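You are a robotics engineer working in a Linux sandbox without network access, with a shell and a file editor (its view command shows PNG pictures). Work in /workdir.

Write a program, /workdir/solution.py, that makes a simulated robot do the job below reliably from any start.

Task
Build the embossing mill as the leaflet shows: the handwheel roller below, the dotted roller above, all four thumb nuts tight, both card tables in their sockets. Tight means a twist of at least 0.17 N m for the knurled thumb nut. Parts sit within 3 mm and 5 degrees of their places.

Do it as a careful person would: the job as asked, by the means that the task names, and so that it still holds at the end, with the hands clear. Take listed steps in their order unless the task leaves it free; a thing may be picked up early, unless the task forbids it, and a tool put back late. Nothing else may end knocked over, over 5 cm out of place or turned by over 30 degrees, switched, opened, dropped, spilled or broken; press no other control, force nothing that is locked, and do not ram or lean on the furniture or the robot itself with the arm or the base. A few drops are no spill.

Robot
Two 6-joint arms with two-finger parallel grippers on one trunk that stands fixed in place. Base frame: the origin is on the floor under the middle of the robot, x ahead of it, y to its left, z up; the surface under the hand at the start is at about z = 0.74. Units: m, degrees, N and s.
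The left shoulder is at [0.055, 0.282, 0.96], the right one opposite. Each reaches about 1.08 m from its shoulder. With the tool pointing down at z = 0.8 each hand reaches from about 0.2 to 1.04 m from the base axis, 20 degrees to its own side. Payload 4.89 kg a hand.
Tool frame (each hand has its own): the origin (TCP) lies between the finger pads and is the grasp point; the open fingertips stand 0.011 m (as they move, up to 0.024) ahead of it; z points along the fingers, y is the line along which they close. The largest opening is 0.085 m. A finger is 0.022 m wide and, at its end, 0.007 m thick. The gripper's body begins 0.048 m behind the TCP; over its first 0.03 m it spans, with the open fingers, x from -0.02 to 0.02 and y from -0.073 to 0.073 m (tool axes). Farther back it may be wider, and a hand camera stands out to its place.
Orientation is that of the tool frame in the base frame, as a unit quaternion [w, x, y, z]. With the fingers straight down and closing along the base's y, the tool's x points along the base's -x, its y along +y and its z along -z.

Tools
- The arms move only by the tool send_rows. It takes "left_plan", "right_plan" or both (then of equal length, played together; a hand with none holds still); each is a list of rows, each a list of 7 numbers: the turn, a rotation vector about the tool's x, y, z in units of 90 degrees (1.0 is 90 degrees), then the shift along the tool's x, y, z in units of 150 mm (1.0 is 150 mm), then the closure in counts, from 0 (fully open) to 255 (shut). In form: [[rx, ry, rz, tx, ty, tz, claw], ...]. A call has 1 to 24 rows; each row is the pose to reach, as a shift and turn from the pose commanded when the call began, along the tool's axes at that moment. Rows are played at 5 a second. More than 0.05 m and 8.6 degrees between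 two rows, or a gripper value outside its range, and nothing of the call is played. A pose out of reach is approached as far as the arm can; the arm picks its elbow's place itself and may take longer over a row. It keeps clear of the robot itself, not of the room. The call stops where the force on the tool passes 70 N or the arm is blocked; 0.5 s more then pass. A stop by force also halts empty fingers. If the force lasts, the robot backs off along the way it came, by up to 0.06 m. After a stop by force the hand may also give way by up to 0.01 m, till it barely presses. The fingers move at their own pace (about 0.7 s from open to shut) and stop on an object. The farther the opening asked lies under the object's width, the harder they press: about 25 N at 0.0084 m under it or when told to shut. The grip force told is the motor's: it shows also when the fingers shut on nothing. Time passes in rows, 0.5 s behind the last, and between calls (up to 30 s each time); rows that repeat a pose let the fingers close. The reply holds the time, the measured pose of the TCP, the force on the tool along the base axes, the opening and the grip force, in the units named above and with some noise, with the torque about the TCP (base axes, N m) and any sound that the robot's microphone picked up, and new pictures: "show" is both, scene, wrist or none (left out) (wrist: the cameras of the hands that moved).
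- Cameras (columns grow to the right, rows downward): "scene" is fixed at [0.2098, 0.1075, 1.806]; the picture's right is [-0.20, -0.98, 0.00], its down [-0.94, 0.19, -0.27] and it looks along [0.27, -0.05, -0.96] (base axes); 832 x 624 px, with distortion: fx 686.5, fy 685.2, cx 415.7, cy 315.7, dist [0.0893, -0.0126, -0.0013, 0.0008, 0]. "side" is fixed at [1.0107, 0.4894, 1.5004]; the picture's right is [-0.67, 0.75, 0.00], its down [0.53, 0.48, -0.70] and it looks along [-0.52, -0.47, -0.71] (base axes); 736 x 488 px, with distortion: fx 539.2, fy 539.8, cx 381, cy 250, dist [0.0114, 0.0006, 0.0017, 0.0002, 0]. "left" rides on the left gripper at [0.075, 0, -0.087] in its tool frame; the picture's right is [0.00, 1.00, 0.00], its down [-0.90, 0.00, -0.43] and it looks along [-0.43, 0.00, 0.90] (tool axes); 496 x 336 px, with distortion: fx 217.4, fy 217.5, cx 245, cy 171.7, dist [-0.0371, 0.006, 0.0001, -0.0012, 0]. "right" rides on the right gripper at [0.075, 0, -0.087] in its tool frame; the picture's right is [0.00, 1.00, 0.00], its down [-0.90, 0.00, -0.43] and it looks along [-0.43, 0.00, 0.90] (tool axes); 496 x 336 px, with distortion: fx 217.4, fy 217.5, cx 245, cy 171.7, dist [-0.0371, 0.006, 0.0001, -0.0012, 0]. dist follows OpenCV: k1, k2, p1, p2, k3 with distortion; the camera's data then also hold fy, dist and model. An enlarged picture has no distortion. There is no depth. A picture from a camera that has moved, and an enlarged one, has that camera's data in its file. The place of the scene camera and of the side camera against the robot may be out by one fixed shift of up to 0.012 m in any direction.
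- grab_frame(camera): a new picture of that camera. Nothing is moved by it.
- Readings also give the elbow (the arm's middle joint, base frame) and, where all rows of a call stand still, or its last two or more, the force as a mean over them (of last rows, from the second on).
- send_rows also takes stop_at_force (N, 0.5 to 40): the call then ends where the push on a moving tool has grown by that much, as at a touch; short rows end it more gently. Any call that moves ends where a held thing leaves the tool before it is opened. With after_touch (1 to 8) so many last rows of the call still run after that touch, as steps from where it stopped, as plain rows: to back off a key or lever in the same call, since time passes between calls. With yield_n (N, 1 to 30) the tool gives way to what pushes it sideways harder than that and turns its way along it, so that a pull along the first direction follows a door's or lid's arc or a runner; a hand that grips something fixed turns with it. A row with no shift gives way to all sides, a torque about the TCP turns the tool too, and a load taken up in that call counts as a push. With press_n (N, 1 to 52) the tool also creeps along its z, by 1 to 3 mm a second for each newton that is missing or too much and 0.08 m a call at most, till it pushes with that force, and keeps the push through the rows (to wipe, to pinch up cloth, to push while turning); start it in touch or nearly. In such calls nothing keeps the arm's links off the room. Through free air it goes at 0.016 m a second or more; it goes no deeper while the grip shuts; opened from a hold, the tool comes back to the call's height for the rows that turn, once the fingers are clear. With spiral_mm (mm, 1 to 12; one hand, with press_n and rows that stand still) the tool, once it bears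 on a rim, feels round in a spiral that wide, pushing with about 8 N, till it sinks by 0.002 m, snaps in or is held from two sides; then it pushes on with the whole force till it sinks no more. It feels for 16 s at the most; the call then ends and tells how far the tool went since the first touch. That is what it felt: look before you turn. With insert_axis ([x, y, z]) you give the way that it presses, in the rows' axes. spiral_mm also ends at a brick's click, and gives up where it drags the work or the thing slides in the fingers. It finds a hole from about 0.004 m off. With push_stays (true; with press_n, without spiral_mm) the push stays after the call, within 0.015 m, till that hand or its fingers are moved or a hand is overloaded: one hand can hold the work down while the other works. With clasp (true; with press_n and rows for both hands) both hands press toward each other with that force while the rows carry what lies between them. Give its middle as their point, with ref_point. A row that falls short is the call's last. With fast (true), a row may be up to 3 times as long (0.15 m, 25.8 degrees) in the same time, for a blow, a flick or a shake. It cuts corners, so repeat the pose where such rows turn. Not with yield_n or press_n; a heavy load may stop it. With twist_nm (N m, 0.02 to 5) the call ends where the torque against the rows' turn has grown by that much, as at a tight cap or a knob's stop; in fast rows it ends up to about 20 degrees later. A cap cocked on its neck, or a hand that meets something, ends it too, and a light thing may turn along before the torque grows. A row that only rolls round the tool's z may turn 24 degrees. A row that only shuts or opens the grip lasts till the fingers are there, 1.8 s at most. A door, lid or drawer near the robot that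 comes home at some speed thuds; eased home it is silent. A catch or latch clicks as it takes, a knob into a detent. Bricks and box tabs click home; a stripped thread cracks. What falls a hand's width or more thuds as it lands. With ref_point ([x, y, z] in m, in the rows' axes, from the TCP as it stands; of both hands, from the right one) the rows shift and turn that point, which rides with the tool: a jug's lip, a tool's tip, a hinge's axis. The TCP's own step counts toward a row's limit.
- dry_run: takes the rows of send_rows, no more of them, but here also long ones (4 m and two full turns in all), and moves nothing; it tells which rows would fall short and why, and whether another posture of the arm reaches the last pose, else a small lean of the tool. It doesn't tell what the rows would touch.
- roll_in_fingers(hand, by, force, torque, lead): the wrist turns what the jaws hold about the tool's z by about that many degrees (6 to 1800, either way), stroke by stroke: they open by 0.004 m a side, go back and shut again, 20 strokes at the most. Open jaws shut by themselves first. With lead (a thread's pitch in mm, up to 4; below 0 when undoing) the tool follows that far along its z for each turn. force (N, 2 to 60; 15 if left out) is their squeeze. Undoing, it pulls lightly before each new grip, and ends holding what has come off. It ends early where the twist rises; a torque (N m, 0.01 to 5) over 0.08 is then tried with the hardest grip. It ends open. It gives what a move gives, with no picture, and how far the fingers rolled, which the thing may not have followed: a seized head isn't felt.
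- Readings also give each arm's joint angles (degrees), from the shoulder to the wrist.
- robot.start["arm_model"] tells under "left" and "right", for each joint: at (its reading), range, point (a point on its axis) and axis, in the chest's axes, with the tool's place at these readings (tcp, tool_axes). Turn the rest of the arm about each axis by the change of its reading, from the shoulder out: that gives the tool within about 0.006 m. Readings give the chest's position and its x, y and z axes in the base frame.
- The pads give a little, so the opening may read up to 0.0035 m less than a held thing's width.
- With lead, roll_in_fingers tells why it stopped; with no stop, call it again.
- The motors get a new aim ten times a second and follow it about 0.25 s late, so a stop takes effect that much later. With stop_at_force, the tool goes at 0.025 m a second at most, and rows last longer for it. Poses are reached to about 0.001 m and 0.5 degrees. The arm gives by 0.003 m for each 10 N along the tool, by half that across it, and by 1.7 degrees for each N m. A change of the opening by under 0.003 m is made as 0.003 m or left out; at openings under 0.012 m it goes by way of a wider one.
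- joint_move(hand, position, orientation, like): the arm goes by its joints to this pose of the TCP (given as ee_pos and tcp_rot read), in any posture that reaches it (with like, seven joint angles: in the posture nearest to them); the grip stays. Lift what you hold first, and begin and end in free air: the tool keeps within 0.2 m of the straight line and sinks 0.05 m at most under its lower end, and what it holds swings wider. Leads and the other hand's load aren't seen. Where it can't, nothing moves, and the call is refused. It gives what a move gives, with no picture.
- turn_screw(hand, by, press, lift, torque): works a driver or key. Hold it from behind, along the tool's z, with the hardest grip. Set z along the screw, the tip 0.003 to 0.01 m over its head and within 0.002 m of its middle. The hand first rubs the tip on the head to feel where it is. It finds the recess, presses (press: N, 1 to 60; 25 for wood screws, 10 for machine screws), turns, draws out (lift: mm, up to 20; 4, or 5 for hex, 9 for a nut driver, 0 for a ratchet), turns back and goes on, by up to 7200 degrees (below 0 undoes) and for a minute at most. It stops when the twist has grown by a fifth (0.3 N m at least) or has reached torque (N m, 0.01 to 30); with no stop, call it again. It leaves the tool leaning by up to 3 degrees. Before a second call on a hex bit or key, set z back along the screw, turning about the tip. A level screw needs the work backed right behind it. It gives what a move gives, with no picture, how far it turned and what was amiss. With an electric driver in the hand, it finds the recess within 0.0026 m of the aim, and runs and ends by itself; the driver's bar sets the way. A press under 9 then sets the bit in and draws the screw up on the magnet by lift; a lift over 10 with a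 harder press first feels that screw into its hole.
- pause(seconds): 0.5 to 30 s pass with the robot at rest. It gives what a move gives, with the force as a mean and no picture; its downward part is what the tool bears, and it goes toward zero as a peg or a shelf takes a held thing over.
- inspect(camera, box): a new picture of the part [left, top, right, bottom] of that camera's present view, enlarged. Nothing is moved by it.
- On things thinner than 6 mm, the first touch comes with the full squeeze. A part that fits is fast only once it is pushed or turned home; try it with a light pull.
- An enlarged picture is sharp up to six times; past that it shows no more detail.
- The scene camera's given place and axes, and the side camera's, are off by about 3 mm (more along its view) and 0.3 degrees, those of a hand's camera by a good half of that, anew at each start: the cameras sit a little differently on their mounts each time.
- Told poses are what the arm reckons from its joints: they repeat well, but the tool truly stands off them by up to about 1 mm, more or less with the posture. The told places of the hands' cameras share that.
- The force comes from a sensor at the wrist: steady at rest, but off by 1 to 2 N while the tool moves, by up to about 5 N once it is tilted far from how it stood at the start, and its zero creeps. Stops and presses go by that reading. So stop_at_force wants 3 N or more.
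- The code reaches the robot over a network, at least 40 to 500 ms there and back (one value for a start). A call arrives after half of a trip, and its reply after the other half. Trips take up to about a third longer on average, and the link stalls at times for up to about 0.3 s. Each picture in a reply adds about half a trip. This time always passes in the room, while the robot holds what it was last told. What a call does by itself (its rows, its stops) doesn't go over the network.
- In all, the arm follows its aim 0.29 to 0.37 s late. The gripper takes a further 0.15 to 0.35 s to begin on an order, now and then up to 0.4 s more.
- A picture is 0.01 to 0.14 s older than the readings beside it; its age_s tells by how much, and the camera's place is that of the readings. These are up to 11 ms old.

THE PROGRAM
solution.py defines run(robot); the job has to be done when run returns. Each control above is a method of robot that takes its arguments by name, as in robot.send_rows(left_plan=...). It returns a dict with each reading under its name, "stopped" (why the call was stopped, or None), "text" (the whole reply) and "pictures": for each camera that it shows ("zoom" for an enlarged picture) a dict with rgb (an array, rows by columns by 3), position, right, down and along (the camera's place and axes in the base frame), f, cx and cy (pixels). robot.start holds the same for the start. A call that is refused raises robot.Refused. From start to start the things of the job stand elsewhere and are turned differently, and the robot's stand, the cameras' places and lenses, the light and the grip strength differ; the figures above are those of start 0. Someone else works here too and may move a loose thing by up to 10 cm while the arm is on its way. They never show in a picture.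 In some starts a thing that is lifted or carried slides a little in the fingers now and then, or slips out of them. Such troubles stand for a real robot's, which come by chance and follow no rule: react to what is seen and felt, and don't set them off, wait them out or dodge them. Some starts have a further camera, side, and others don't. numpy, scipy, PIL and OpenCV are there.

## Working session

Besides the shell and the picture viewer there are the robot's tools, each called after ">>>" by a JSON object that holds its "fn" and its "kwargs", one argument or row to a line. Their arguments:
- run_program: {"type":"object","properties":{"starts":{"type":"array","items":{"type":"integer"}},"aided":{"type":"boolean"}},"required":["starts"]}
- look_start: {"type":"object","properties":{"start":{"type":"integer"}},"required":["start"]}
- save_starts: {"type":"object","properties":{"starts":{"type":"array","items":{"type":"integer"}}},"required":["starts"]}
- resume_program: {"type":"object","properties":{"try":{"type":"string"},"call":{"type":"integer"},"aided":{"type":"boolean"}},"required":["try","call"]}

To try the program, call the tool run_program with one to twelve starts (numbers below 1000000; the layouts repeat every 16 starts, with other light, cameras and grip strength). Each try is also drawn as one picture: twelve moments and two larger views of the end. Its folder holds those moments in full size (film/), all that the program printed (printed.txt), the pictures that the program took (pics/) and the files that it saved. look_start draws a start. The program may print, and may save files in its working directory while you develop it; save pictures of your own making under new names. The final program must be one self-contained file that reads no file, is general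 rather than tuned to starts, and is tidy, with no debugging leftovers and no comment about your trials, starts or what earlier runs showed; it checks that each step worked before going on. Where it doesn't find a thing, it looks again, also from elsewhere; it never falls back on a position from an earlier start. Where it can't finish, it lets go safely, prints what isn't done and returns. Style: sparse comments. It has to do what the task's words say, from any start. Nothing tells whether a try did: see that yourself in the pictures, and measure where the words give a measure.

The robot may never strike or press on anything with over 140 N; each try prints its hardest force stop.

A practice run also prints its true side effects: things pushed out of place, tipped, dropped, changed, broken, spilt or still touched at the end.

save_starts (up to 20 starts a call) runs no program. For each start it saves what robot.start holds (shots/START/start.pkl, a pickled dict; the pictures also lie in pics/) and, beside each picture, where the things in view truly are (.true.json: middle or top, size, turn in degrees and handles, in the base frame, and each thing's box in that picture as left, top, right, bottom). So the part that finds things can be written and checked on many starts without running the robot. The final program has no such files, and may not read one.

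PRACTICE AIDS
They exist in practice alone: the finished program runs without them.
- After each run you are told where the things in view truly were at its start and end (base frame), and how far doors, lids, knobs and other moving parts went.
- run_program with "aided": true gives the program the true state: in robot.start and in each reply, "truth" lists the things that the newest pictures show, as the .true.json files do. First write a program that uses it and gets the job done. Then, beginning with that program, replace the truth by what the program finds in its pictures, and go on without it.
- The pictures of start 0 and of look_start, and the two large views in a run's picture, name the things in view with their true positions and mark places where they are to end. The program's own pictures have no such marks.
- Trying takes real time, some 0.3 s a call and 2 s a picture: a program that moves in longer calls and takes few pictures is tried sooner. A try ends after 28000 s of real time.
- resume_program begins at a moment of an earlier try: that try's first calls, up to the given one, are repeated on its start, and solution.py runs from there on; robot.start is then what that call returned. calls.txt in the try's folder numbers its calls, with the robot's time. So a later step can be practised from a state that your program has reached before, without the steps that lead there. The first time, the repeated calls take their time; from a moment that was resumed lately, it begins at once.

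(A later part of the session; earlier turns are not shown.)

```bash
cd /workdir && cat src/c_fit.py src/d_find.py
```

```text
# ---------------------------------------------------------------- fitting shapes to pictures

class View:
    """An undistorted picture with its camera's pose, and what stands in front of the parts."""

    def __init__(self, picture, mount=np.eye(4)):
        u, _, vt = np.linalg.svd(np.array([picture[k] for k in ("right", "down", "along")], float).T)
        self.told = pose(picture["position"], u @ vt)
        self.pose = self.told @ mount
        self.f, self.centre = float(picture["f"]), np.array([picture["cx"], picture["cy"]]) - 0.5
        self.rgb = np.asarray(picture["rgb"])
        self.size = np.array(self.rgb.shape[1::-1])
        self.log = cv2.GaussianBlur(np.log(self.rgb + np.float32(25)), (0, 0), 0.7)
        self.covers = []

    @property
    def eye(self):
        return self.pose[:3, 3]

    def project(self, points):
        c = apply(inv(self.pose), points)
        return self.centre + self.f * c[..., :2] / np.maximum(c[..., 2:], 1e-3)

    def holds(self, pixels, margin=2):
        return ((pixels > margin) & (pixels < self.size - 1 - margin)).all(-1)

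    def sample(self, image, pixels):
        flat = pixels.reshape(len(pixels), -1, 2).astype(np.float32)
        out = cv2.remap(image, flat, None, cv2.INTER_LINEAR, borderMode=cv2.BORDER_REPLICATE)
        return out.reshape(pixels.shape[:-1] + image.shape[2:])


class Outline:
    """The edges of a posed shape that one view shows."""

    def __init__(self, view, shape, at, covers=(), clip=True):
        eye = apply(inv(at), view.eye)
        points, tangents, weights = shape.outline(eye)
        keep = ~shape.hides(eye, points, -0.25 * MM)
        points, tangents, weights = apply(at, points[keep]), tangents[keep] @ at[:3, :3].T, weights[keep]
        pixels = view.project(points)
        along = view.project(points + tangents * 0.1 * MM) - pixels
        depth = (points - view.eye) @ view.pose[:3, 2]
        length = np.linalg.norm(along, axis=1) * depth / (view.f * 0.1 * MM)
        weights = weights * np.minimum(length, 1)
        keep = (depth > 0.02) & (length > 0.25) & (view.holds(pixels) | (not clip))
        for other, where, grow in list(covers) + view.covers:
            back = inv(where)
            keep &= ~other.hides(apply(back, view.eye), apply(back, points), grow)
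        self.points, self.pixels, self.depth, self.weights = points[keep], pixels[keep], depth[keep], weights[keep]
        self.along, self.count = unit(along[keep]), keep.sum()
        self.normals = np.c_[-self.along[:, 1], self.along[:, 0]]


class Edges(Outline):
    """An outline with the contrast across each of its points."""

    def __init__(self, view, shape, at, reach, covers=()):
        super().__init__(view, shape, at, covers)
        if not self.count:
            return
        self.scale = view.f / np.median(self.depth)
        slope = ((self.pixels - view.centre) * self.normals).sum(1) / view.f
        self.pull = (np.c_[self.normals, -slope] * (view.f / self.depth)[:, None]) @ view.pose[:3, :3].T
        self.jacobian = np.c_[self.pull, np.cross(self.points - at[:3, 3], self.pull)]
        self.reach = int(np.clip(reach * self.scale, 4, 120))
        across = np.arange(-self.reach - 1, self.reach + 2)
        taps = np.linspace(-1, 1, 5) * np.clip(0.8 * MM * self.scale, 1.5, 4)
        grid = (self.pixels[:, None, None] + across[None, :, None, None] * self.normals[:, None, None]
                + taps[None, None, :, None] * self.along[:, None, None])
        strip = view.sample(view.log, grid).mean(2)
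        self.step = np.linalg.norm(strip[:, 2:] - strip[:, :-2], axis=2)
        beside = ndimage.grey_opening(self.step, size=(1, 9), mode="nearest")
        sharp = np.maximum(self.step - beside - 0.008, 0)
        self.peaks = (self.step >= ndimage.maximum_filter1d(self.step, 3, axis=1)) * sharp / (sharp + 0.05)
        self.peaks[:, [0, -1]] = 0

    def response(self, slack):
        """For each edge point and offset in pixels, how well a contrast within slack supports it."""
        width = max(slack * self.scale, 0.9)
        offsets = np.arange(-int(2 * width) - 1, int(2 * width) + 2)
        log = ndimage.grey_dilation(np.log(self.peaks + 1e-4), structure=-0.5 * (offsets[None] / width) ** 2,
                                    mode="constant", cval=-9)
        return np.exp(log)

    def matches(self, slack):
        """The offset in pixels of the likeliest contrast near each point, and its strength."""
        width = max(slack * self.scale, 1.0)
        value = self.peaks * np.exp(-0.5 * (np.arange(-self.reach, self.reach + 1) / width) ** 2)
        k = np.clip(value.argmax(1), 1, 2 * self.reach - 1)
        rows = np.arange(self.count)
        a, b, c = (self.step[rows, k + d] for d in (-1, 0, 1))
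        return k - self.reach + np.clip(0.5 * (a - c) / np.minimum(a - 2 * b + c, -1e-6), -0.5, 0.5), value[rows, k]


def seen_edges(views, shape, at, reach, covers):
    return [e for e in (Edges(v, shape, at, reach, covers) for v in views) if e.count > 3]


def freedom(shift, degrees, axes=np.eye(3)):
    """Columns that span the motions a fit may make, each as long as the motion that is expected."""
    basis = np.diag(np.r_[np.broadcast_to(shift, 3) * MM, np.radians(np.broadcast_to(degrees, 3))])
    return np.kron(np.eye(2), axes) @ basis[:, basis.any(0)]


def search(views, shape, at, basis, covers=(), rounds=(1.0, 0.45, 0.2), tries=700):
    """Random search for the pose whose edges meet the most contrast."""
    for spread in rounds:
        span = spread * np.linalg.norm((np.abs(basis[:3]) + shape.size * np.abs(basis[3:])), axis=1).max()
        edges = seen_edges(views, shape, at, 2.5 * span, covers)
        if not edges:
            break
        mean, root = np.zeros(basis.shape[1]), spread * np.eye(basis.shape[1])
        for slack in (0.25, 0.18, 0.12, 0.08):
            draws = mean + np.vstack([np.zeros(len(mean)), RNG.standard_normal((tries, len(mean))) @ root.T])
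            scores = 0
            for e in edges:
                table = (e.response(slack * span) * e.weights[:, None]).astype(np.float32)
                index = np.clip(np.rint(draws @ (e.jacobian @ basis).T).astype(int) + e.reach, 0, 2 * e.reach)
                scores = scores + table.ravel()[index + np.arange(e.count) * table.shape[1]].sum(1)
            best = draws[np.argsort(-scores)[:tries // 25]]
            mean = best[:3].mean(0)
            root = np.linalg.cholesky((best - mean).T @ (best - mean) / len(best) + (0.04 * spread) ** 2 * np.eye(len(mean)))
        at = nudged(at, basis @ best[0])
    return at


def polish(views, shape, at, basis, covers=(), slacks=(0.8, 0.6, 0.4, 0.3, 0.2, 0.2)):
    """Least squares on the nearest contrasts."""
    moved = np.zeros(basis.shape[1])
    for slack in slacks:
        normal, pull = np.eye(len(moved)), -moved
        for e in seen_edges(views, shape, at, 3 * slack * MM, covers):
            offset, strength = e.matches(slack * MM)
            jacobian, weight = e.jacobian @ basis, strength * e.weights
            normal += jacobian.T @ (jacobian * weight[:, None])
            pull = pull + jacobian.T @ (offset * weight)
        step = np.linalg.solve(normal, pull)
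        moved += step
        at = nudged(at, basis @ step)
    return at


def support(views, shape, at, covers=(), slack=0.3):
    """Mean contrast on the visible edges, and how much edge is in view."""
    edges = [Edges(v, shape, at, 3 * slack * MM, covers) for v in views]
    seen = sum(e.weights.sum() for e in edges)
    found = sum(e.matches(slack * MM)[1] @ e.weights for e in edges if e.count)
    return found / max(seen, 1.0), seen


def calibrate(views, shape, at):
    """The shape's pose and the error of the hand camera's mount that agree with all views."""
    mount, moved = inv(views[0].told) @ views[0].pose, np.zeros(12)
    basis = np.diag(np.r_[[5 * MM] * 3, np.radians([0.05, 0.05, 1]), np.array([1.5, 1.5, 2.5]) * MM, np.radians([0.15] * 3)])
    own = [polish([v], shape, search([v], shape, at, freedom(3, 0.5)), freedom(2, 1)) for v in views]
    fits = []
    for view, fit in zip(views, own):
        e = Edges(view, shape, fit, MM)
        weight = e.matches(0.2 * MM)[1] * e.weights
        spread = np.linalg.inv(e.jacobian.T @ (e.jacobian * weight[:, None]) + 1e4 * np.eye(6))
        fits.append((inv(view.pose) @ fit, np.linalg.inv(spread + np.diag(np.r_[[0.3 * MM] * 3, [1e-3] * 3] ** 2))))
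    for _ in range(4):
        normal, pull = np.eye(12), -moved
        for view, (seen, trust) in zip(views, fits):
            camera = view.told @ mount
            fit, rot = camera @ seen, camera[:3, :3]
            lever = np.cross(rot.T, fit[:3, 3] - camera[:3, 3]).T
            jacobian = np.c_[np.eye(6), -np.block([[rot, lever], [np.zeros((3, 3)), rot]])] @ basis
            normal += jacobian.T @ trust @ jacobian
            pull = pull + jacobian.T @ trust @ np.r_[fit[:3, 3] - at[:3, 3], rotvec(at, fit)]
        step = np.linalg.solve(normal, pull)
        moved += step
        at, mount = nudged(at, (basis @ step)[:6]), mount @ nudged(np.eye(4), (basis @ step)[6:])
    for view in views:
        view.pose = view.told @ mount
    return at, mount


# ---------------------------------------------------------------- finding parts

Part = namedtuple("Part", "kind at score")
SURE = 0.37


class Site:
    """The board, the base on it, and the parts that are built in."""

    def __init__(self, board, drift=np.eye(4), built=()):
        self.board, self.base, self.floor = board, board @ drift, board[2, 3]
        self.solids = [(BASE, self.base), (CRADLES, board)] + [(kind.shape, self.base @ slot) for kind, slot in built]

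    def covers(self, parts=()):
        return [(shape, at, 0.5 * MM) for shape, at in self.solids + [(p.kind.shape, p.at) for p in parts]]

    def over_ground(self, points):
        """How high the points stand over the table top, the board and its cradles."""
        local = apply(inv(self.board), points)
        return local[:, 2] - CRADLES.height(local, BOARD.height(local, -9 * MM))

    def possible(self, part, others=()):
        """Whether a part can lie like this: on the table, short of the leaflet, and not inside anything."""
        x, y, _ = apply(inv(self.board), part.at[:3, 3])
        core = apply(part.at, 0.75 * part.kind.skin[::5])
        depths = [shape.distance(apply(inv(at), core)) for shape, at, _ in self.covers(others)] + [self.over_ground(core)]
        return x > -0.27 and (x < 0.15 or abs(y) > 0.27) and all((d < -1.5 * MM).mean() < 0.1 for d in depths)

    def bears(self, part, others):
        """Whether anything is near enough to a part to hold it up."""
        skin = apply(part.at, part.kind.skin)
        return min([self.over_ground(skin).min()] + [s.distance(apply(inv(at), skin)).min() for s, at, _ in self.covers(others)]) < 5 * MM


def overhead(views, lo, hi, scale):
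    """Joins views taken from one place into one that looks straight down, and tells which pixels they fill."""
    eye, size = views[0].eye, np.ceil((hi - lo)[:2] * scale).astype(int)
    level = np.array([[1 / scale, 0, lo[0]], [0, -1 / scale, hi[1]], [0, 0, lo[2]], [0, 0, 1]])
    total = np.full((size[1], size[0], 4), 1e-6, np.float32)
    for view in views:
        u, v = (np.minimum(np.arange(n), np.arange(n)[::-1]) for n in view.size)
        share = np.clip(np.minimum.outer(v, u), 1e-2, 80)[..., None] ** 2
        blurred = cv2.GaussianBlur(view.rgb.astype(np.float32), (0, 0), max(0.4 * view.f / (eye[2] - lo[2]) / scale, 0.3))
        lens = np.array([[view.f, 0, view.centre[0]], [0, view.f, view.centre[1]], [0, 0, 1]])
        total += cv2.warpPerspective(np.float32(np.dstack([blurred * share, share])), lens @ inv(view.pose)[:3] @ level, size,
                                     flags=cv2.INTER_LINEAR | cv2.WARP_INVERSE_MAP, borderMode=cv2.BORDER_REPLICATE)
    camera = dict(position=eye, right=EX, down=-EY, along=-EZ, f=(eye[2] - lo[2]) * scale,
                  cx=(eye[0] - lo[0]) * scale + 0.5, cy=(hi[1] - eye[1]) * scale + 0.5)
    total, filled = np.dstack([cv2.convertScaleAbs(total[..., k] / total[..., 3]) for k in range(3)]), total[..., 3] > 4
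    return View(dict(camera, rgb=total)), filled


def likeness(log, colour):
    """How well colours (logarithms) agree with: red over green, green over blue, darkest, brightest, tolerance."""
    red, green, blue = np.moveaxis(log, -1, 0)
    tint = np.hypot(red - green - colour[0], green - blue - colour[1]) / colour[4]
    shade = (green - np.clip(green, colour[2], colour[3])) / 0.2
    return np.exp(-0.5 * (tint ** 4 + shade ** 2))


def colour_match(views, kind, at):
    pixels = [v.project(apply(at, kind.skin)) for v in views]
    shown = np.concatenate([likeness(v.sample(v.log, p[None])[0], kind.colour)[v.holds(p)] for v, p in zip(views, pixels)])
    return min(shown.sum() / (0.55 * max(len(shown), 1)), 1.0)


class Finder:
    """Slides the outlines of the parts over an overhead view, their middles from lo to hi."""
    SCALE, CELL, RIM = 2000, 3, 80

    def __init__(self, views, site, lo, hi):
        self.site, rim = site, self.RIM * self.CELL / self.SCALE
        self.top, self.filled = overhead(views, lo - (rim, rim, 0), hi + rim, self.SCALE)
        self.cells, self.busy = (slice(None, None, self.CELL),) * 2, np.zeros(self.filled.shape, np.float32)
        maps = np.array([self.contrast(*steps) for steps in self.slopes()])
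        self.maps = maps - 0.4 * maps.mean(0)
        self.busy = cv2.dilate(np.clip(self.busy / 0.3 - 0.2, 0, 1), np.ones((3, 3)))

    def slopes(self):
        """For eight directions: how steeply the colour changes along each, and across it."""
        def slope(a):
            kernel = np.outer((1, 2, 1), (-1, 0, 1)) / 4
            kernel = kernel * np.cos(a) + kernel.T * np.sin(a)
            return np.sqrt(sum(cv2.filter2D(self.top.log[..., k], -1, kernel) ** 2 for k in range(3))) * self.filled

        return ((slope(a), slope(a + np.pi / 2)) for a in np.arange(8) * np.pi / 8)

    def contrast(self, step, other):
        np.maximum(self.busy, step, out=self.busy)
        step -= np.maximum(1.3 * other, cv2.morphologyEx(step, cv2.MORPH_OPEN, np.ones((7, 7)))) + 0.015
        step[step < 0] = 0
        return cv2.GaussianBlur(cv2.dilate(step / (step + 0.05), np.ones((5, 5))), (0, 0), 1.5)[self.cells].copy()

    def silhouette(self, shape, at):
        mask, pixels = np.zeros(self.filled.shape, np.uint8), self.top.project(apply(at, shape.skin))
        mask[tuple(np.rint(pixels[self.top.holds(pixels)]).astype(int).T[::-1])] = 1
        return cv2.dilate(mask, cv2.getStructuringElement(cv2.MORPH_ELLIPSE, (11, 11)))

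    def erase(self, shape, at):
        """Takes a known thing out of the evidence."""
        left = 1 - self.silhouette(shape, at)
        self.maps *= left[self.cells]
        self.busy *= left

    def spot(self, pixel, z):
        ray = self.top.pose[:3, :3] @ np.r_[(pixel - self.top.centre) / self.top.f, 1]
        return self.top.eye + ray * (z - self.top.eye[2]) / ray[2]

    def slide(self, kind, rot, lift, corner, size, colour):
        """The score of one stance at each cell of a tile."""
        middle = (corner + size / 2) * self.CELL
        at = pose(self.spot(middle, self.site.floor + lift - (kind.skin @ rot[2]).min()), rot)
        outline = Outline(self.top, kind.shape, at, clip=False)
        some = np.searchsorted(np.cumsum(outline.weights), (np.arange(48) + 0.5) / 48 * outline.weights.sum())
        normals = outline.normals[some] @ (1, 1j)
        order = np.argsort((normals ** 2 / np.sum(normals ** 2 + 1e-6)).real)
        maps = [self.maps[k] for k in np.rint(np.angle(normals[order]) * 8 / np.pi).astype(int) % 8]
        edges = outline.pixels[some[order]]
        inside = self.top.project(apply(at, 0.85 * kind.skin[np.linspace(0, len(kind.skin) - 1, 14).astype(int)]))

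        def mean(images, pixels):
            cells = corner + np.clip(np.rint((pixels - middle) / self.CELL), -self.RIM, self.RIM).astype(int)
            return np.maximum(sum(m[v:v + size[1], u:u + size[0]] for m, (u, v) in zip(images, cells)), 0) / len(cells)

        crosswise, lengthwise = mean(maps[:16], edges[:16]), mean(maps[16:], edges[16:])
        return np.sqrt(crosswise * lengthwise) * np.minimum(mean([colour] * 14, inside) / 0.55, 1)

    def guesses(self, kind, rests, lifts=(0,)):
        """Rough poses, the likeliest first: on the ground, or so high above the board."""
        colour = np.float32(likeness(self.top.log[self.cells], kind.colour) * self.filled[self.cells])
        cells, found = np.array(colour.shape[::-1]) - 2 * self.RIM, []
        count = np.ceil(cells / (160 * (self.top.eye[2] - self.site.floor) + 30)).astype(int)
        size = cells // count
        for corner, rest, lift in itertools.product(self.RIM + np.argwhere(np.ones(count)) * size, rests, lifts):
            if colour[corner[1]:, corner[0]:][:size[1], :size[0]].sum() < 20:
                continue
            stances = kind.stances(self.site.board[:3, :3] @ rest)
            scores = np.array([self.slide(kind, rot, lift, corner, size, colour) for rot in stances])
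            best = scores.max(0) * (1 if rest is kind.rests[0] else 0.92)
            for v, u in np.argwhere((best >= ndimage.maximum_filter(best, 9)) & (best > 0.12)):
                found.append((best[v, u], (corner + (u, v)) * self.CELL, stances[scores[:, v, u].argmax()], lift))
        for score, pixel, rot, lift in sorted(found, key=lambda f: -f[0]):
            at = pose(self.spot(pixel, self.site.floor + lift - (kind.skin @ rot[2]).min()), rot)
            yield Part(kind, at if lift else self.grounded(kind, at), score)

    def grounded(self, kind, at):
        """The pose, moved along the line of sight till the part rests on the ground."""
        z = at[2, 3] - np.percentile(self.site.over_ground(apply(at, kind.skin)), 2)
        return pose(self.spot(self.top.project(at[:3, 3]), z), at[:3, :3])

    def clutter(self, part):
        """How much contrast lies in a ring round the part."""
        inside = self.silhouette(part.kind.shape, part.at)
        ring = cv2.dilate(inside, np.ones((25, 25))) > cv2.dilate(inside, np.ones((5, 5)))
        return self.busy[ring].mean() if ring.any() else 1.0


def refit(views, kind, at, basis, covers=()):
    """The best pose near a guess. A turn about a round part's own axis doesn't show."""
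    if kind.axis is not None:
        basis = np.vstack([basis[:3], basis[3:] - np.outer(at[:3, kind.axis], at[:3, kind.axis] @ basis[3:])])
    at = polish(views, kind.shape, search(views, kind.shape, at, basis, covers), basis, covers)
    return Part(kind, at, support(views, kind.shape, at, covers)[0] * colour_match(views, kind, at))


def distinct(guesses, count, each):
    """The first guesses, but only a few of those that lie in one place."""
    taken = []
    for guess in guesses:
        if sum(gap(guess.at, t.at) < 0.8 * guess.kind.shape.size for t in taken) < each:
            taken.append(guess)
        if len(taken) == count:
            break
    return taken


def gather(finders, wanted, doubts):
    """The best parts that the finders show, as many of each kind as are wanted, large kinds first."""
    def doubt(part):
        aside = BOARD.distance(apply(inv(site.board), part.at[None, :3, 3]) * (1, 1, 0))[0]
        return min(aside, 0.05) + sum(p.score for p in doubts if p.kind is part.kind and gap(p.at, part.at) < 0.03)

    sure, unsure, site = [], [], finders[0].site
    for finder, solid in itertools.product(finders, site.solids):
        finder.erase(*solid)
    for kind in sorted(wanted, key=lambda k: -k.shape.size):
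        fits, taken = [], []
        for finder in finders:
            guesses = (g for g in finder.guesses(kind, kind.rests) if site.possible(g, sure))
            for guess in distinct(guesses, 3 * wanted[kind] + 6 + 3 * sum(p.kind is kind for p in doubts), 2):
                fit = refit([finder.top], kind, guess.at, freedom((1.5, 1.5, 0.5), (3, 3, 2)), site.covers(sure))
                score = 0.4 * fit.score + 0.6 * guess.score - 0.6 * finder.clutter(fit) - doubt(fit)
                fits.append(Part(kind, finder.grounded(kind, fit.at), score))
                DBG.append((fits[-1], guess.score, fit.score, finder.clutter(fit)))
        for fit in sorted(fits, key=lambda f: -f.score):
            if len(taken) < wanted[kind] and site.possible(fit, sure + taken):
                taken.append(fit)
        for part in taken:
            (sure if part.score > SURE else unsure).append(part)
            for finder in finders if part.score > SURE else ():
                finder.erase(kind.shape, part.at)
    return sure + [p for p in unsure if site.possible(p, sure)]


def knurled(views, at):
    """How well stripes show on the side of a nut, where a view faces it."""
    a = np.radians(np.arange(0, 360, 2))
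    normals = np.c_[np.cos(a), np.sin(a), 0 * a]
    side = apply(at, (10.8 * normals[:, None] + np.outer(np.linspace(-1, 4, 6), EZ)) * MM)
    striped = [1.0] * 8
    for view in views:
        pixels = view.project(side)
        profile = view.sample(view.log, pixels).mean(1)
        step = np.linalg.norm(np.roll(profile, 1, 0) - np.roll(profile, -1, 0), axis=1)
        faces = (normals @ at[:3, :3].T @ unit(view.eye - at[:3, 3]) > 0.6) & view.holds(pixels).all(1)
        striped += list(ndimage.maximum_filter1d(step > 0.1, 7, mode="wrap")[faces])
    return min(np.mean(striped) / 0.7, 1.0)


def agreed(views, part, covers):
    """The part, scored by how its edges of every direction show from each side, and the weight of all evidence."""
    shape, shares, seen, whole = part.kind.shape, [], 0, 0
    for _, side in itertools.groupby(views, lambda v: tuple(v.eye.round(2))):
        side = list(side)
        edges = seen_edges(side, shape, part.at, MM, covers)
        amount = sum(e.weights.sum() for e in edges)
        seen, whole = seen + amount, whole + Outline(side[0], shape, part.at, clip=False).weights.sum()
        if edges:
            weights, found, normals = map(np.concatenate, zip(*[(e.weights, e.matches(0.3 * MM)[1], e.normals @ (1, 1j)) for e in edges]))
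            order = np.argsort((normals ** 2 * np.conj(weights @ normals ** 2)).real)
            crosswise = order[np.cumsum(weights[order]) < 0.3 * amount + 1]
            share = np.average(found, weights=weights)
            shares.append((amount, min(share, np.sqrt(share * np.average(found[crosswise], weights=weights[crosswise])))))
    shares = [share for amount, share in shares if amount >= 0.2 * seen] + [0]
    score = (max(shares) + 2 * sorted(shares)[-2:][0]) / 3 * min(seen / (0.5 * whole + 1), 1) * colour_match(views, part.kind, part.at)
    score *= knurled(views, part.at) if part.kind is NUT else 1
    return part._replace(score=score), (score - 0.3 + 0.02 * part.at[2, 2]) * seen if score > SURE else score - 1


def identify(views, site, kind, near, span, others, hints=()):
    """The exact pose of a part whose middle lies within span of a point, from close views."""
    def fitted(at, *spread):
        return refit(views, kind, at, freedom(*spread), covers)

    def ranked(fits):
        weighed = [agreed(views, f, covers) for f in fits if site.possible(f) and site.bears(f, others)]
        return [part for part, _ in sorted(weighed, key=lambda w: -w[1])]

    covers = site.covers(others)
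    finder = Finder([v for v in views if gap(v.pose, views[0].pose) < 5 * MM], site, near - span, near + span)
    best = ranked([fitted(at, (1, 1, 2), 1) for at in hints])
    for rests, lifts, enough in ((kind.rests, [0], 0.5), (kind.leans, [0], 0.44), (kind.leans, [0.018, 0.038, 0.058, 0.08], 0)):
        guesses = distinct((g for g in finder.guesses(kind, rests, lifts) if site.possible(g)), 8 + 4 * len(lifts), 6)
        fits = ranked(fitted(g.at, (2, 2, 5), (6, 6, 3)) for g in guesses)[:4]
        fits = ranked(fits + [fitted(f.at, (1.5, 1.5, 3), (7, 7, 2)) for f in fits])
        best = ranked(best[:1] + fits[:1] + [fitted(f.at @ pose(rot=turn(EX, 180)), 1, 2) for f in fits[:1]])
        if best and best[0].score > enough:
            break
    if not best:
        return Part(kind, pose(near), 0.0)
    best, face = best[0], np.round(best[0].at[2, :3])
    if kind.axis != 1 and between(best.at[2, :3], face) < 6:
        level = fitted(pose(best.at[:3, 3], swing(best.at[:3, :3] @ face, EZ) @ best.at[:3, :3]), 0.5, (0, 0, 0.4))
        best = best._replace(at=level.at) if level.score > 0.9 * best.score else best
    return best._replace(at=kind.squared(best.at))
DBG=[]
```

```bash
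cd /workdir && cat src/e_arm.py src/f_plan.py
```

```text
# ---------------------------------------------------------------- cameras and arms

class Trouble(Exception):
    """A step didn't work."""


class Short(Trouble):
    """An arm didn't get where it was sent."""


class Camera:
    def __init__(self, robot, name):
        self.robot, self.name = robot, name
        self.wide, self.mount = View(robot.start["pictures"][name]), np.eye(4)

    def picture(self, points=None):
        """An enlarged picture that holds these points as far as the camera sees them, or its whole view."""
        pixels = np.array([(0, 0), self.wide.size]) if points is None else self.wide.project(points)
        lo = np.clip(pixels.min(0), 0, self.wide.size - 16)
        hi = np.clip(pixels.max(0), lo + 16, self.wide.size)
        reply = self.robot.inspect(camera=self.name, box=[int(v) for v in (*lo, *hi)])
        return View(reply["pictures"]["zoom"], self.mount)

    def tiles(self, middle, half, counts=(1, 1)):
        """Enlarged pictures that together hold a box: so many along x and along y."""
        each = np.divide(half, (*counts, 1))
        return [self.picture(box(middle + each * (2 * i + 1 - counts[0], 2 * j + 1 - counts[1], 0), each + (0.012, 0.012, 0)))
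                for i in range(counts[0]) for j in range(counts[1])]


class Arm(Camera):
    def __init__(self, robot, hand):
        super().__init__(robot, hand)
        self.reply, self.opening, self.side = robot.start, WIDEST, 1 if hand == "left" else -1
        self.shoulder = np.add(robot.start["arm_model"][hand]["point"][0], robot.start["chest position"])
        self.lens, self.board, self.load = inv(self.at) @ self.wide.pose, None, None

    def read(self, name):
        return self.reply[f"{self.name}_{name}"]

    @property
    def at(self):
        return pose(self.read("ee_pos"), Rotation.from_quat(np.roll(self.read("tcp_rot"), -1)).as_matrix())

    def picture(self, points=None):
        self.wide.pose = self.at @ self.lens
        view = super().picture(points)
        view.covers = [(gripper_shape(self.read("width")), self.at, MM)]
        return view

    def vantage(self, point, yaw, pitch, distance):
        """The tool pose that shows a point, clear of the fingers, along a line that leans by pitch."""
        rot = turn(EZ, yaw) @ turn(EY, 12 - pitch) @ DOWN
        return pose(point + distance * turn(EZ, yaw) @ turn(EY, -pitch) @ EZ - rot @ self.lens[:3, 3], rot)

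    def posture(self, tool):
        """The last joint's angle, the stretch of the arm, and the middles of the wrist's housings."""
        x, _, z, p = tool[:3].T
        centre = p - HAND_LENGTH * z
        out = centre - self.shoulder
        bearing = np.arctan2(out[1], out[0]) + self.side * np.arcsin(min(WRIST_ASIDE / np.hypot(*out[:2]), 1))
        across = np.array([-np.sin(bearing), np.cos(bearing), 0])
        ahead = unit(np.cross(z, across))
        behind = centre - WRIST_AHEAD * ahead
        forearm = behind + self.side * WRIST_ASIDE * across
        roll = np.degrees(np.arctan2(np.cross(x, ahead) @ z, -x @ ahead))
        stretch = np.cross(across, EZ) @ (forearm - self.shoulder), np.linalg.norm(forearm - self.shoulder)
        return roll, stretch, np.array([centre + 0.07 * z, centre, behind, forearm])

    def reaches(self, tool):
        roll, (ahead, length), wrist = self.posture(tool)
        return abs(roll) < 160 and ahead > 0.16 and length < 0.79 and wrist[:, 0].min() > 0.14

    def outward(self, tool):
        """The pose, moved ahead till the wrist is well clear of the trunk."""
        return shifted(tool, EX * max(0.22 - self.posture(tool)[2][:, 0].min(), 0))

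    def path(self, a, b, step):
        """Poses from a to b along which the last joint turns evenly."""
        change = np.r_[b[:3, 3] - a[:3, 3], Rotation.from_matrix(swing(a[:3, 2], b[:3, 2])).as_rotvec()]
        rolls, n = (self.posture(a)[0], self.posture(b)[0]), int(max(gap(a, b) / step, angle(a, b) / 8)) + 1
        while True:
            shares = np.arange(1, n + 1) / n
            way = [nudged(a, change * t) for t in shares]
            way = [p @ pose(rot=turn(EZ, roll - self.posture(p)[0])) for p, roll in zip(way, np.interp(shares, (0, 1), rolls))]
            sharpest = max(map(angle, [a] + way, way))
            if sharpest < 8.3:
                return way
            if n > 200:
                raise Trouble(f"the {self.name} wrist can't turn that way")
            n = int(n * sharpest / 8) + 1

    def rows(self, steps):
        claw = int(round(255 * (1 - self.opening / WIDEST)))
        return {self.name + "_plan": [[*map(float, np.r_[rotvec(np.eye(4), d) * 2 / np.pi, d[:3, 3] / 0.15]), claw]
                                      for d in steps]}

    def send(self, way, **guard):
        """Plays the poses as rows. Tells whether a touch ended the move."""
        start = self.at
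        for first in range(0, len(way), 20):
            steps = [inv(start) @ t for t in way[first:first + 20]]
            self.reply, start = self.robot.send_rows(**self.rows(steps), **guard), start @ steps[-1]
            if self.reply["stopped"]:
                if "as much as was asked" in self.reply["stopped"]:
                    return True
                raise Trouble(self.reply["stopped"])
        return False

    def could(self, *ways):
        """Asks the robot whether it could follow these lists of poses."""
        some = [way[i] for way in ways for i in np.unique(np.linspace(len(way) - 1, 0, 24 // len(ways)).astype(int))]
        try:
            return "fall short" not in self.robot.dry_run(**self.rows([inv(self.at) @ t for t in some]))["text"]
        except self.robot.Refused:
            return True

    def press(self, force, spiral):
        """Pushes the load down, feeling round where it bears on a rim."""
        self.reply = self.robot.send_rows(**self.rows([np.eye(4)] * 2), press_n=force, spiral_mm=spiral,
                                          insert_axis=[float(v) for v in -self.at[2, :3]])

    def move(self, *stops, step=0.04, **guard):
        way = [self.at]
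        for stop in stops:
            way += self.path(way[-1], stop, step)
        touched = self.send(way[1:] + way[-1:], **guard)
        if not touched and (gap(self.at, way[-1]) > 8 * MM or angle(self.at, way[-1]) > 4):
            raise Short(f"the {self.name} arm fell short")
        return touched

    def jaws(self, opening):
        self.opening = float(np.clip(opening, 0, WIDEST))
        self.send([self.at])

    def holds(self, width):
        return abs(self.read("width") - width) < 3.5 * MM and self.read("finger_force") > 5


# ---------------------------------------------------------------- choosing grasps and ways

Load = namedtuple("Load", "kind held width")
Plan = namedtuple("Plan", "cost grasp opening goal")
BOARD_RIM = BOARD.skin[BOARD.distance(BOARD.skin * (1.01, 1.005, 1)) > MM / 4]


@functools.lru_cache(64)
def gripper_corners(width):
    return gripper_shape(width, True).dotted(0.025)


def tilt(tool):
    return np.degrees(np.arccos(np.clip(-tool[..., 2, 2], -1, 1)))


def release(width):
    return min(width + 9 * MM, WIDEST)


class Room:
    """What an arm must keep clear of. Room to things that are known exactly counts double."""

    def __init__(self, arm, site, loose):
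        self.arm, self.site = arm, site
        self.exact = np.vstack([apply(site.board, BOARD_RIM)] + [apply(at, shape.skin) for shape, at in site.solids])
        self.rough = np.vstack([np.zeros((0, 3))] + [apply(p.at, p.kind.skin) for p in loose])
        self.ceiling = self.rough[:, 2].max(initial=self.exact[:, 2].max()) + 0.014

    def walls(self, points):
        """Distance from the wall on the right and from where the leaflet may stand."""
        x, y, z = apply(inv(self.site.board), points).T
        return np.minimum(y + 0.655, np.max([0.135 + 0.48 * z - 0.88 * x, np.abs(y) - 0.27, z - 0.26], axis=0))

    def around(self, shape, at, reach):
        """Room between a posed shape and the things on the table."""
        room = np.inf
        for points, worth in ((self.exact, 2), (self.rough, 1)):
            near = points[np.square(points - at[:3, 3]).sum(1) < reach ** 2]
            room = min(room, worth * shape.distance(apply(inv(at), near)).min(initial=np.inf))
        return room

    def clearance(self, tool, width):
        corners = apply(tool, gripper_corners(width))
        room = min(2 * self.site.over_ground(corners).min(), self.walls(corners).min() / 5)
        if room < MM:
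            return room
        return min(room, self.around(gripper_shape(width, True), tool, 0.1 + tilt(tool) * 0.002))

    def admits(self, tool):
        """Whether the arm reaches the pose with its wrist clear of everything."""
        wrist = self.arm.posture(tool)[2]
        return (self.arm.reaches(tool) and self.walls(wrist).min() > 0.08
                and self.site.over_ground(wrist[1:]).min() > 0.125 and cdist(wrist, self.exact[::4]).min() > 0.07)

    def raised(self, tool, load):
        """The pose, lifted till the gripper and its load pass over everything."""
        points = gripper_corners(load.width if load else self.arm.opening)
        if load:
            points = np.vstack([points, apply(load.held, load.kind.skin)])
        return shifted(tool, EZ * max(self.ceiling - apply(tool, points)[:, 2].min(), 0))

    def route(self, start, target, load):
        """The way up from start, and across to the target or to a safe height over it."""
        first, last = self.raised(start, load), self.raised(target, load)
        across = self.arm.path(first, last, 0.04)[:-1]
        return [first] + [self.raised(self.arm.outward(t), load) for t in across] + [last]

    def passable(self, tools, load=None):
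        """Whether the arm could go from pose to pose, with the load from the first one on."""
        starts, loads = [self.arm.at] + tools, [self.arm.load] + [load] * len(tools)
        return self.arm.could(*[self.route(a, b, carried) + [b] for a, b, carried in zip(starts, tools, loads)])

    def penalty(self, tool, width, opening):
        """What it costs to close or open the jaws at this pose, and to come and go along the fingers."""
        if not (self.admits(tool) and self.arm.reaches(shifted(tool, EZ * 0.11))):
            return np.inf
        room = np.inf
        for back, w in [(0, width), (0, opening)] + [(0.015, opening), (0.035, opening)] * int(tilt(tool) > 5):
            room = min(room, self.clearance(tool @ pose((0, 0, -back)), w))
            if room < MM:
                return np.inf
        return 40 * max(1 - room / (7 * MM), 0) ** 2 + 100 * gap(tool, self.arm.outward(tool))

    def plan(self, kind, start, goals, grasps, chance=0.0):
        """The best grasp to take a part from start (None: it is held) to one of the goals (cost, pose)."""
        @functools.lru_cache(None)
        def picking(i):
            grasp = grasps[i]
            if start is None:
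                return 0.0, None
            own = apply(inv(grasp.at), kind.skin)
            openings = [(min(grasp.width + more * MM, WIDEST), cost) for more, cost in ((16, 0), (9, 2))]
            if min(gripper_shape(w, True).distance(own).min() for w in (grasp.width + 3 * MM, openings[0][0])) < MM:
                return np.inf, None
            return min((cost + self.penalty(start @ grasp.at, grasp.width, w), w) for w, cost in openings)

        def effort(tools, weight):
            yaw = np.degrees(np.arctan2(tools[..., 1, 0] + tools[..., 0, 1], tools[..., 1, 1] - tools[..., 0, 0]))
            return np.where(tilt(tools) < 61, weight * tilt(tools) ** 2 + 0.02 * np.abs(yaw), np.inf)

        poses = np.array([g.at for g in grasps])
        costs = np.array([g.cost for g in grasps]) + chance * RNG.random(len(grasps))
        if start is not None:
            costs += effort(start @ poses, 0.005)
        costs = np.array([costs + cost + effort(goal @ poses, 0.008) for cost, goal in goals])
        plans, checked = [Plan(np.inf, None, None, None)], 0
        for j, i in zip(*np.unravel_index(np.argsort(costs, axis=None), costs.shape)):
            bound = plans[min(len(plans), 8) - 1].cost
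            if costs[j, i] >= min(bound, plans[0].cost + 15) or checked > (300 if len(plans) > 1 else 1500):
                break
            cost, opening = picking(i)
            if costs[j, i] + cost < bound:
                grasp, goal, checked = grasps[i], goals[j][1], checked + 1
                cost += costs[j, i] + self.penalty(goal @ grasp.at, grasp.width, release(grasp.width))
                if cost < bound:
                    plans = sorted(plans + [Plan(cost, grasp, opening, goal)], key=lambda p: p.cost)
        for plan in plans[:-1]:
            tools = [at @ plan.grasp.at for at in (start, plan.goal) if at is not None]
            if self.passable(tools, Load(kind, inv(plan.grasp.at), plan.grasp.width)):
                return plan
        return None

    def spots(self, kind):
        """Free places on the board where a part can be laid down, as goals. Upright is cheapest."""
        rests = [(0, np.eye(3))] + [(0, t[:3, :3]) for t in kind.twins if t[2, 2] < 0][:1]
        rests += [(80, turn(EY if kind is TABLE else EX, a)) for a in (-90, 90) if kind.axis != 1]
        grid = np.mgrid[-0.16:0.041:0.02, -0.3:0.301:0.02, 0:1].reshape(3, -1).T
        bias = 0.03 * grid[:, 1] * self.arm.side
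        grid, things = apply(self.site.board, grid), np.vstack([self.exact[::3], self.rough[::3]])
        free, goals = cdist(grid[:, :2], things[:, :2]).min(1) + bias, []
        for _ in range(5):
            spot = grid[free.argmax()]
            free[np.linalg.norm(grid - spot, axis=1) < 0.07] = -1
            for (cost, rest), yaw in itertools.product(rests, range(0, 360, 30)):
                rot = turn(EZ, yaw) @ rest
                goal = pose(spot + EZ * (2 * MM - (kind.skin @ rot[2]).min()), rot)
                room = self.around(kind.shape, shifted(goal, EZ * MM), 0.15)
                if room > 6 * MM:
                    goals.append((cost + 0.1 / room, goal))
        return goals
```

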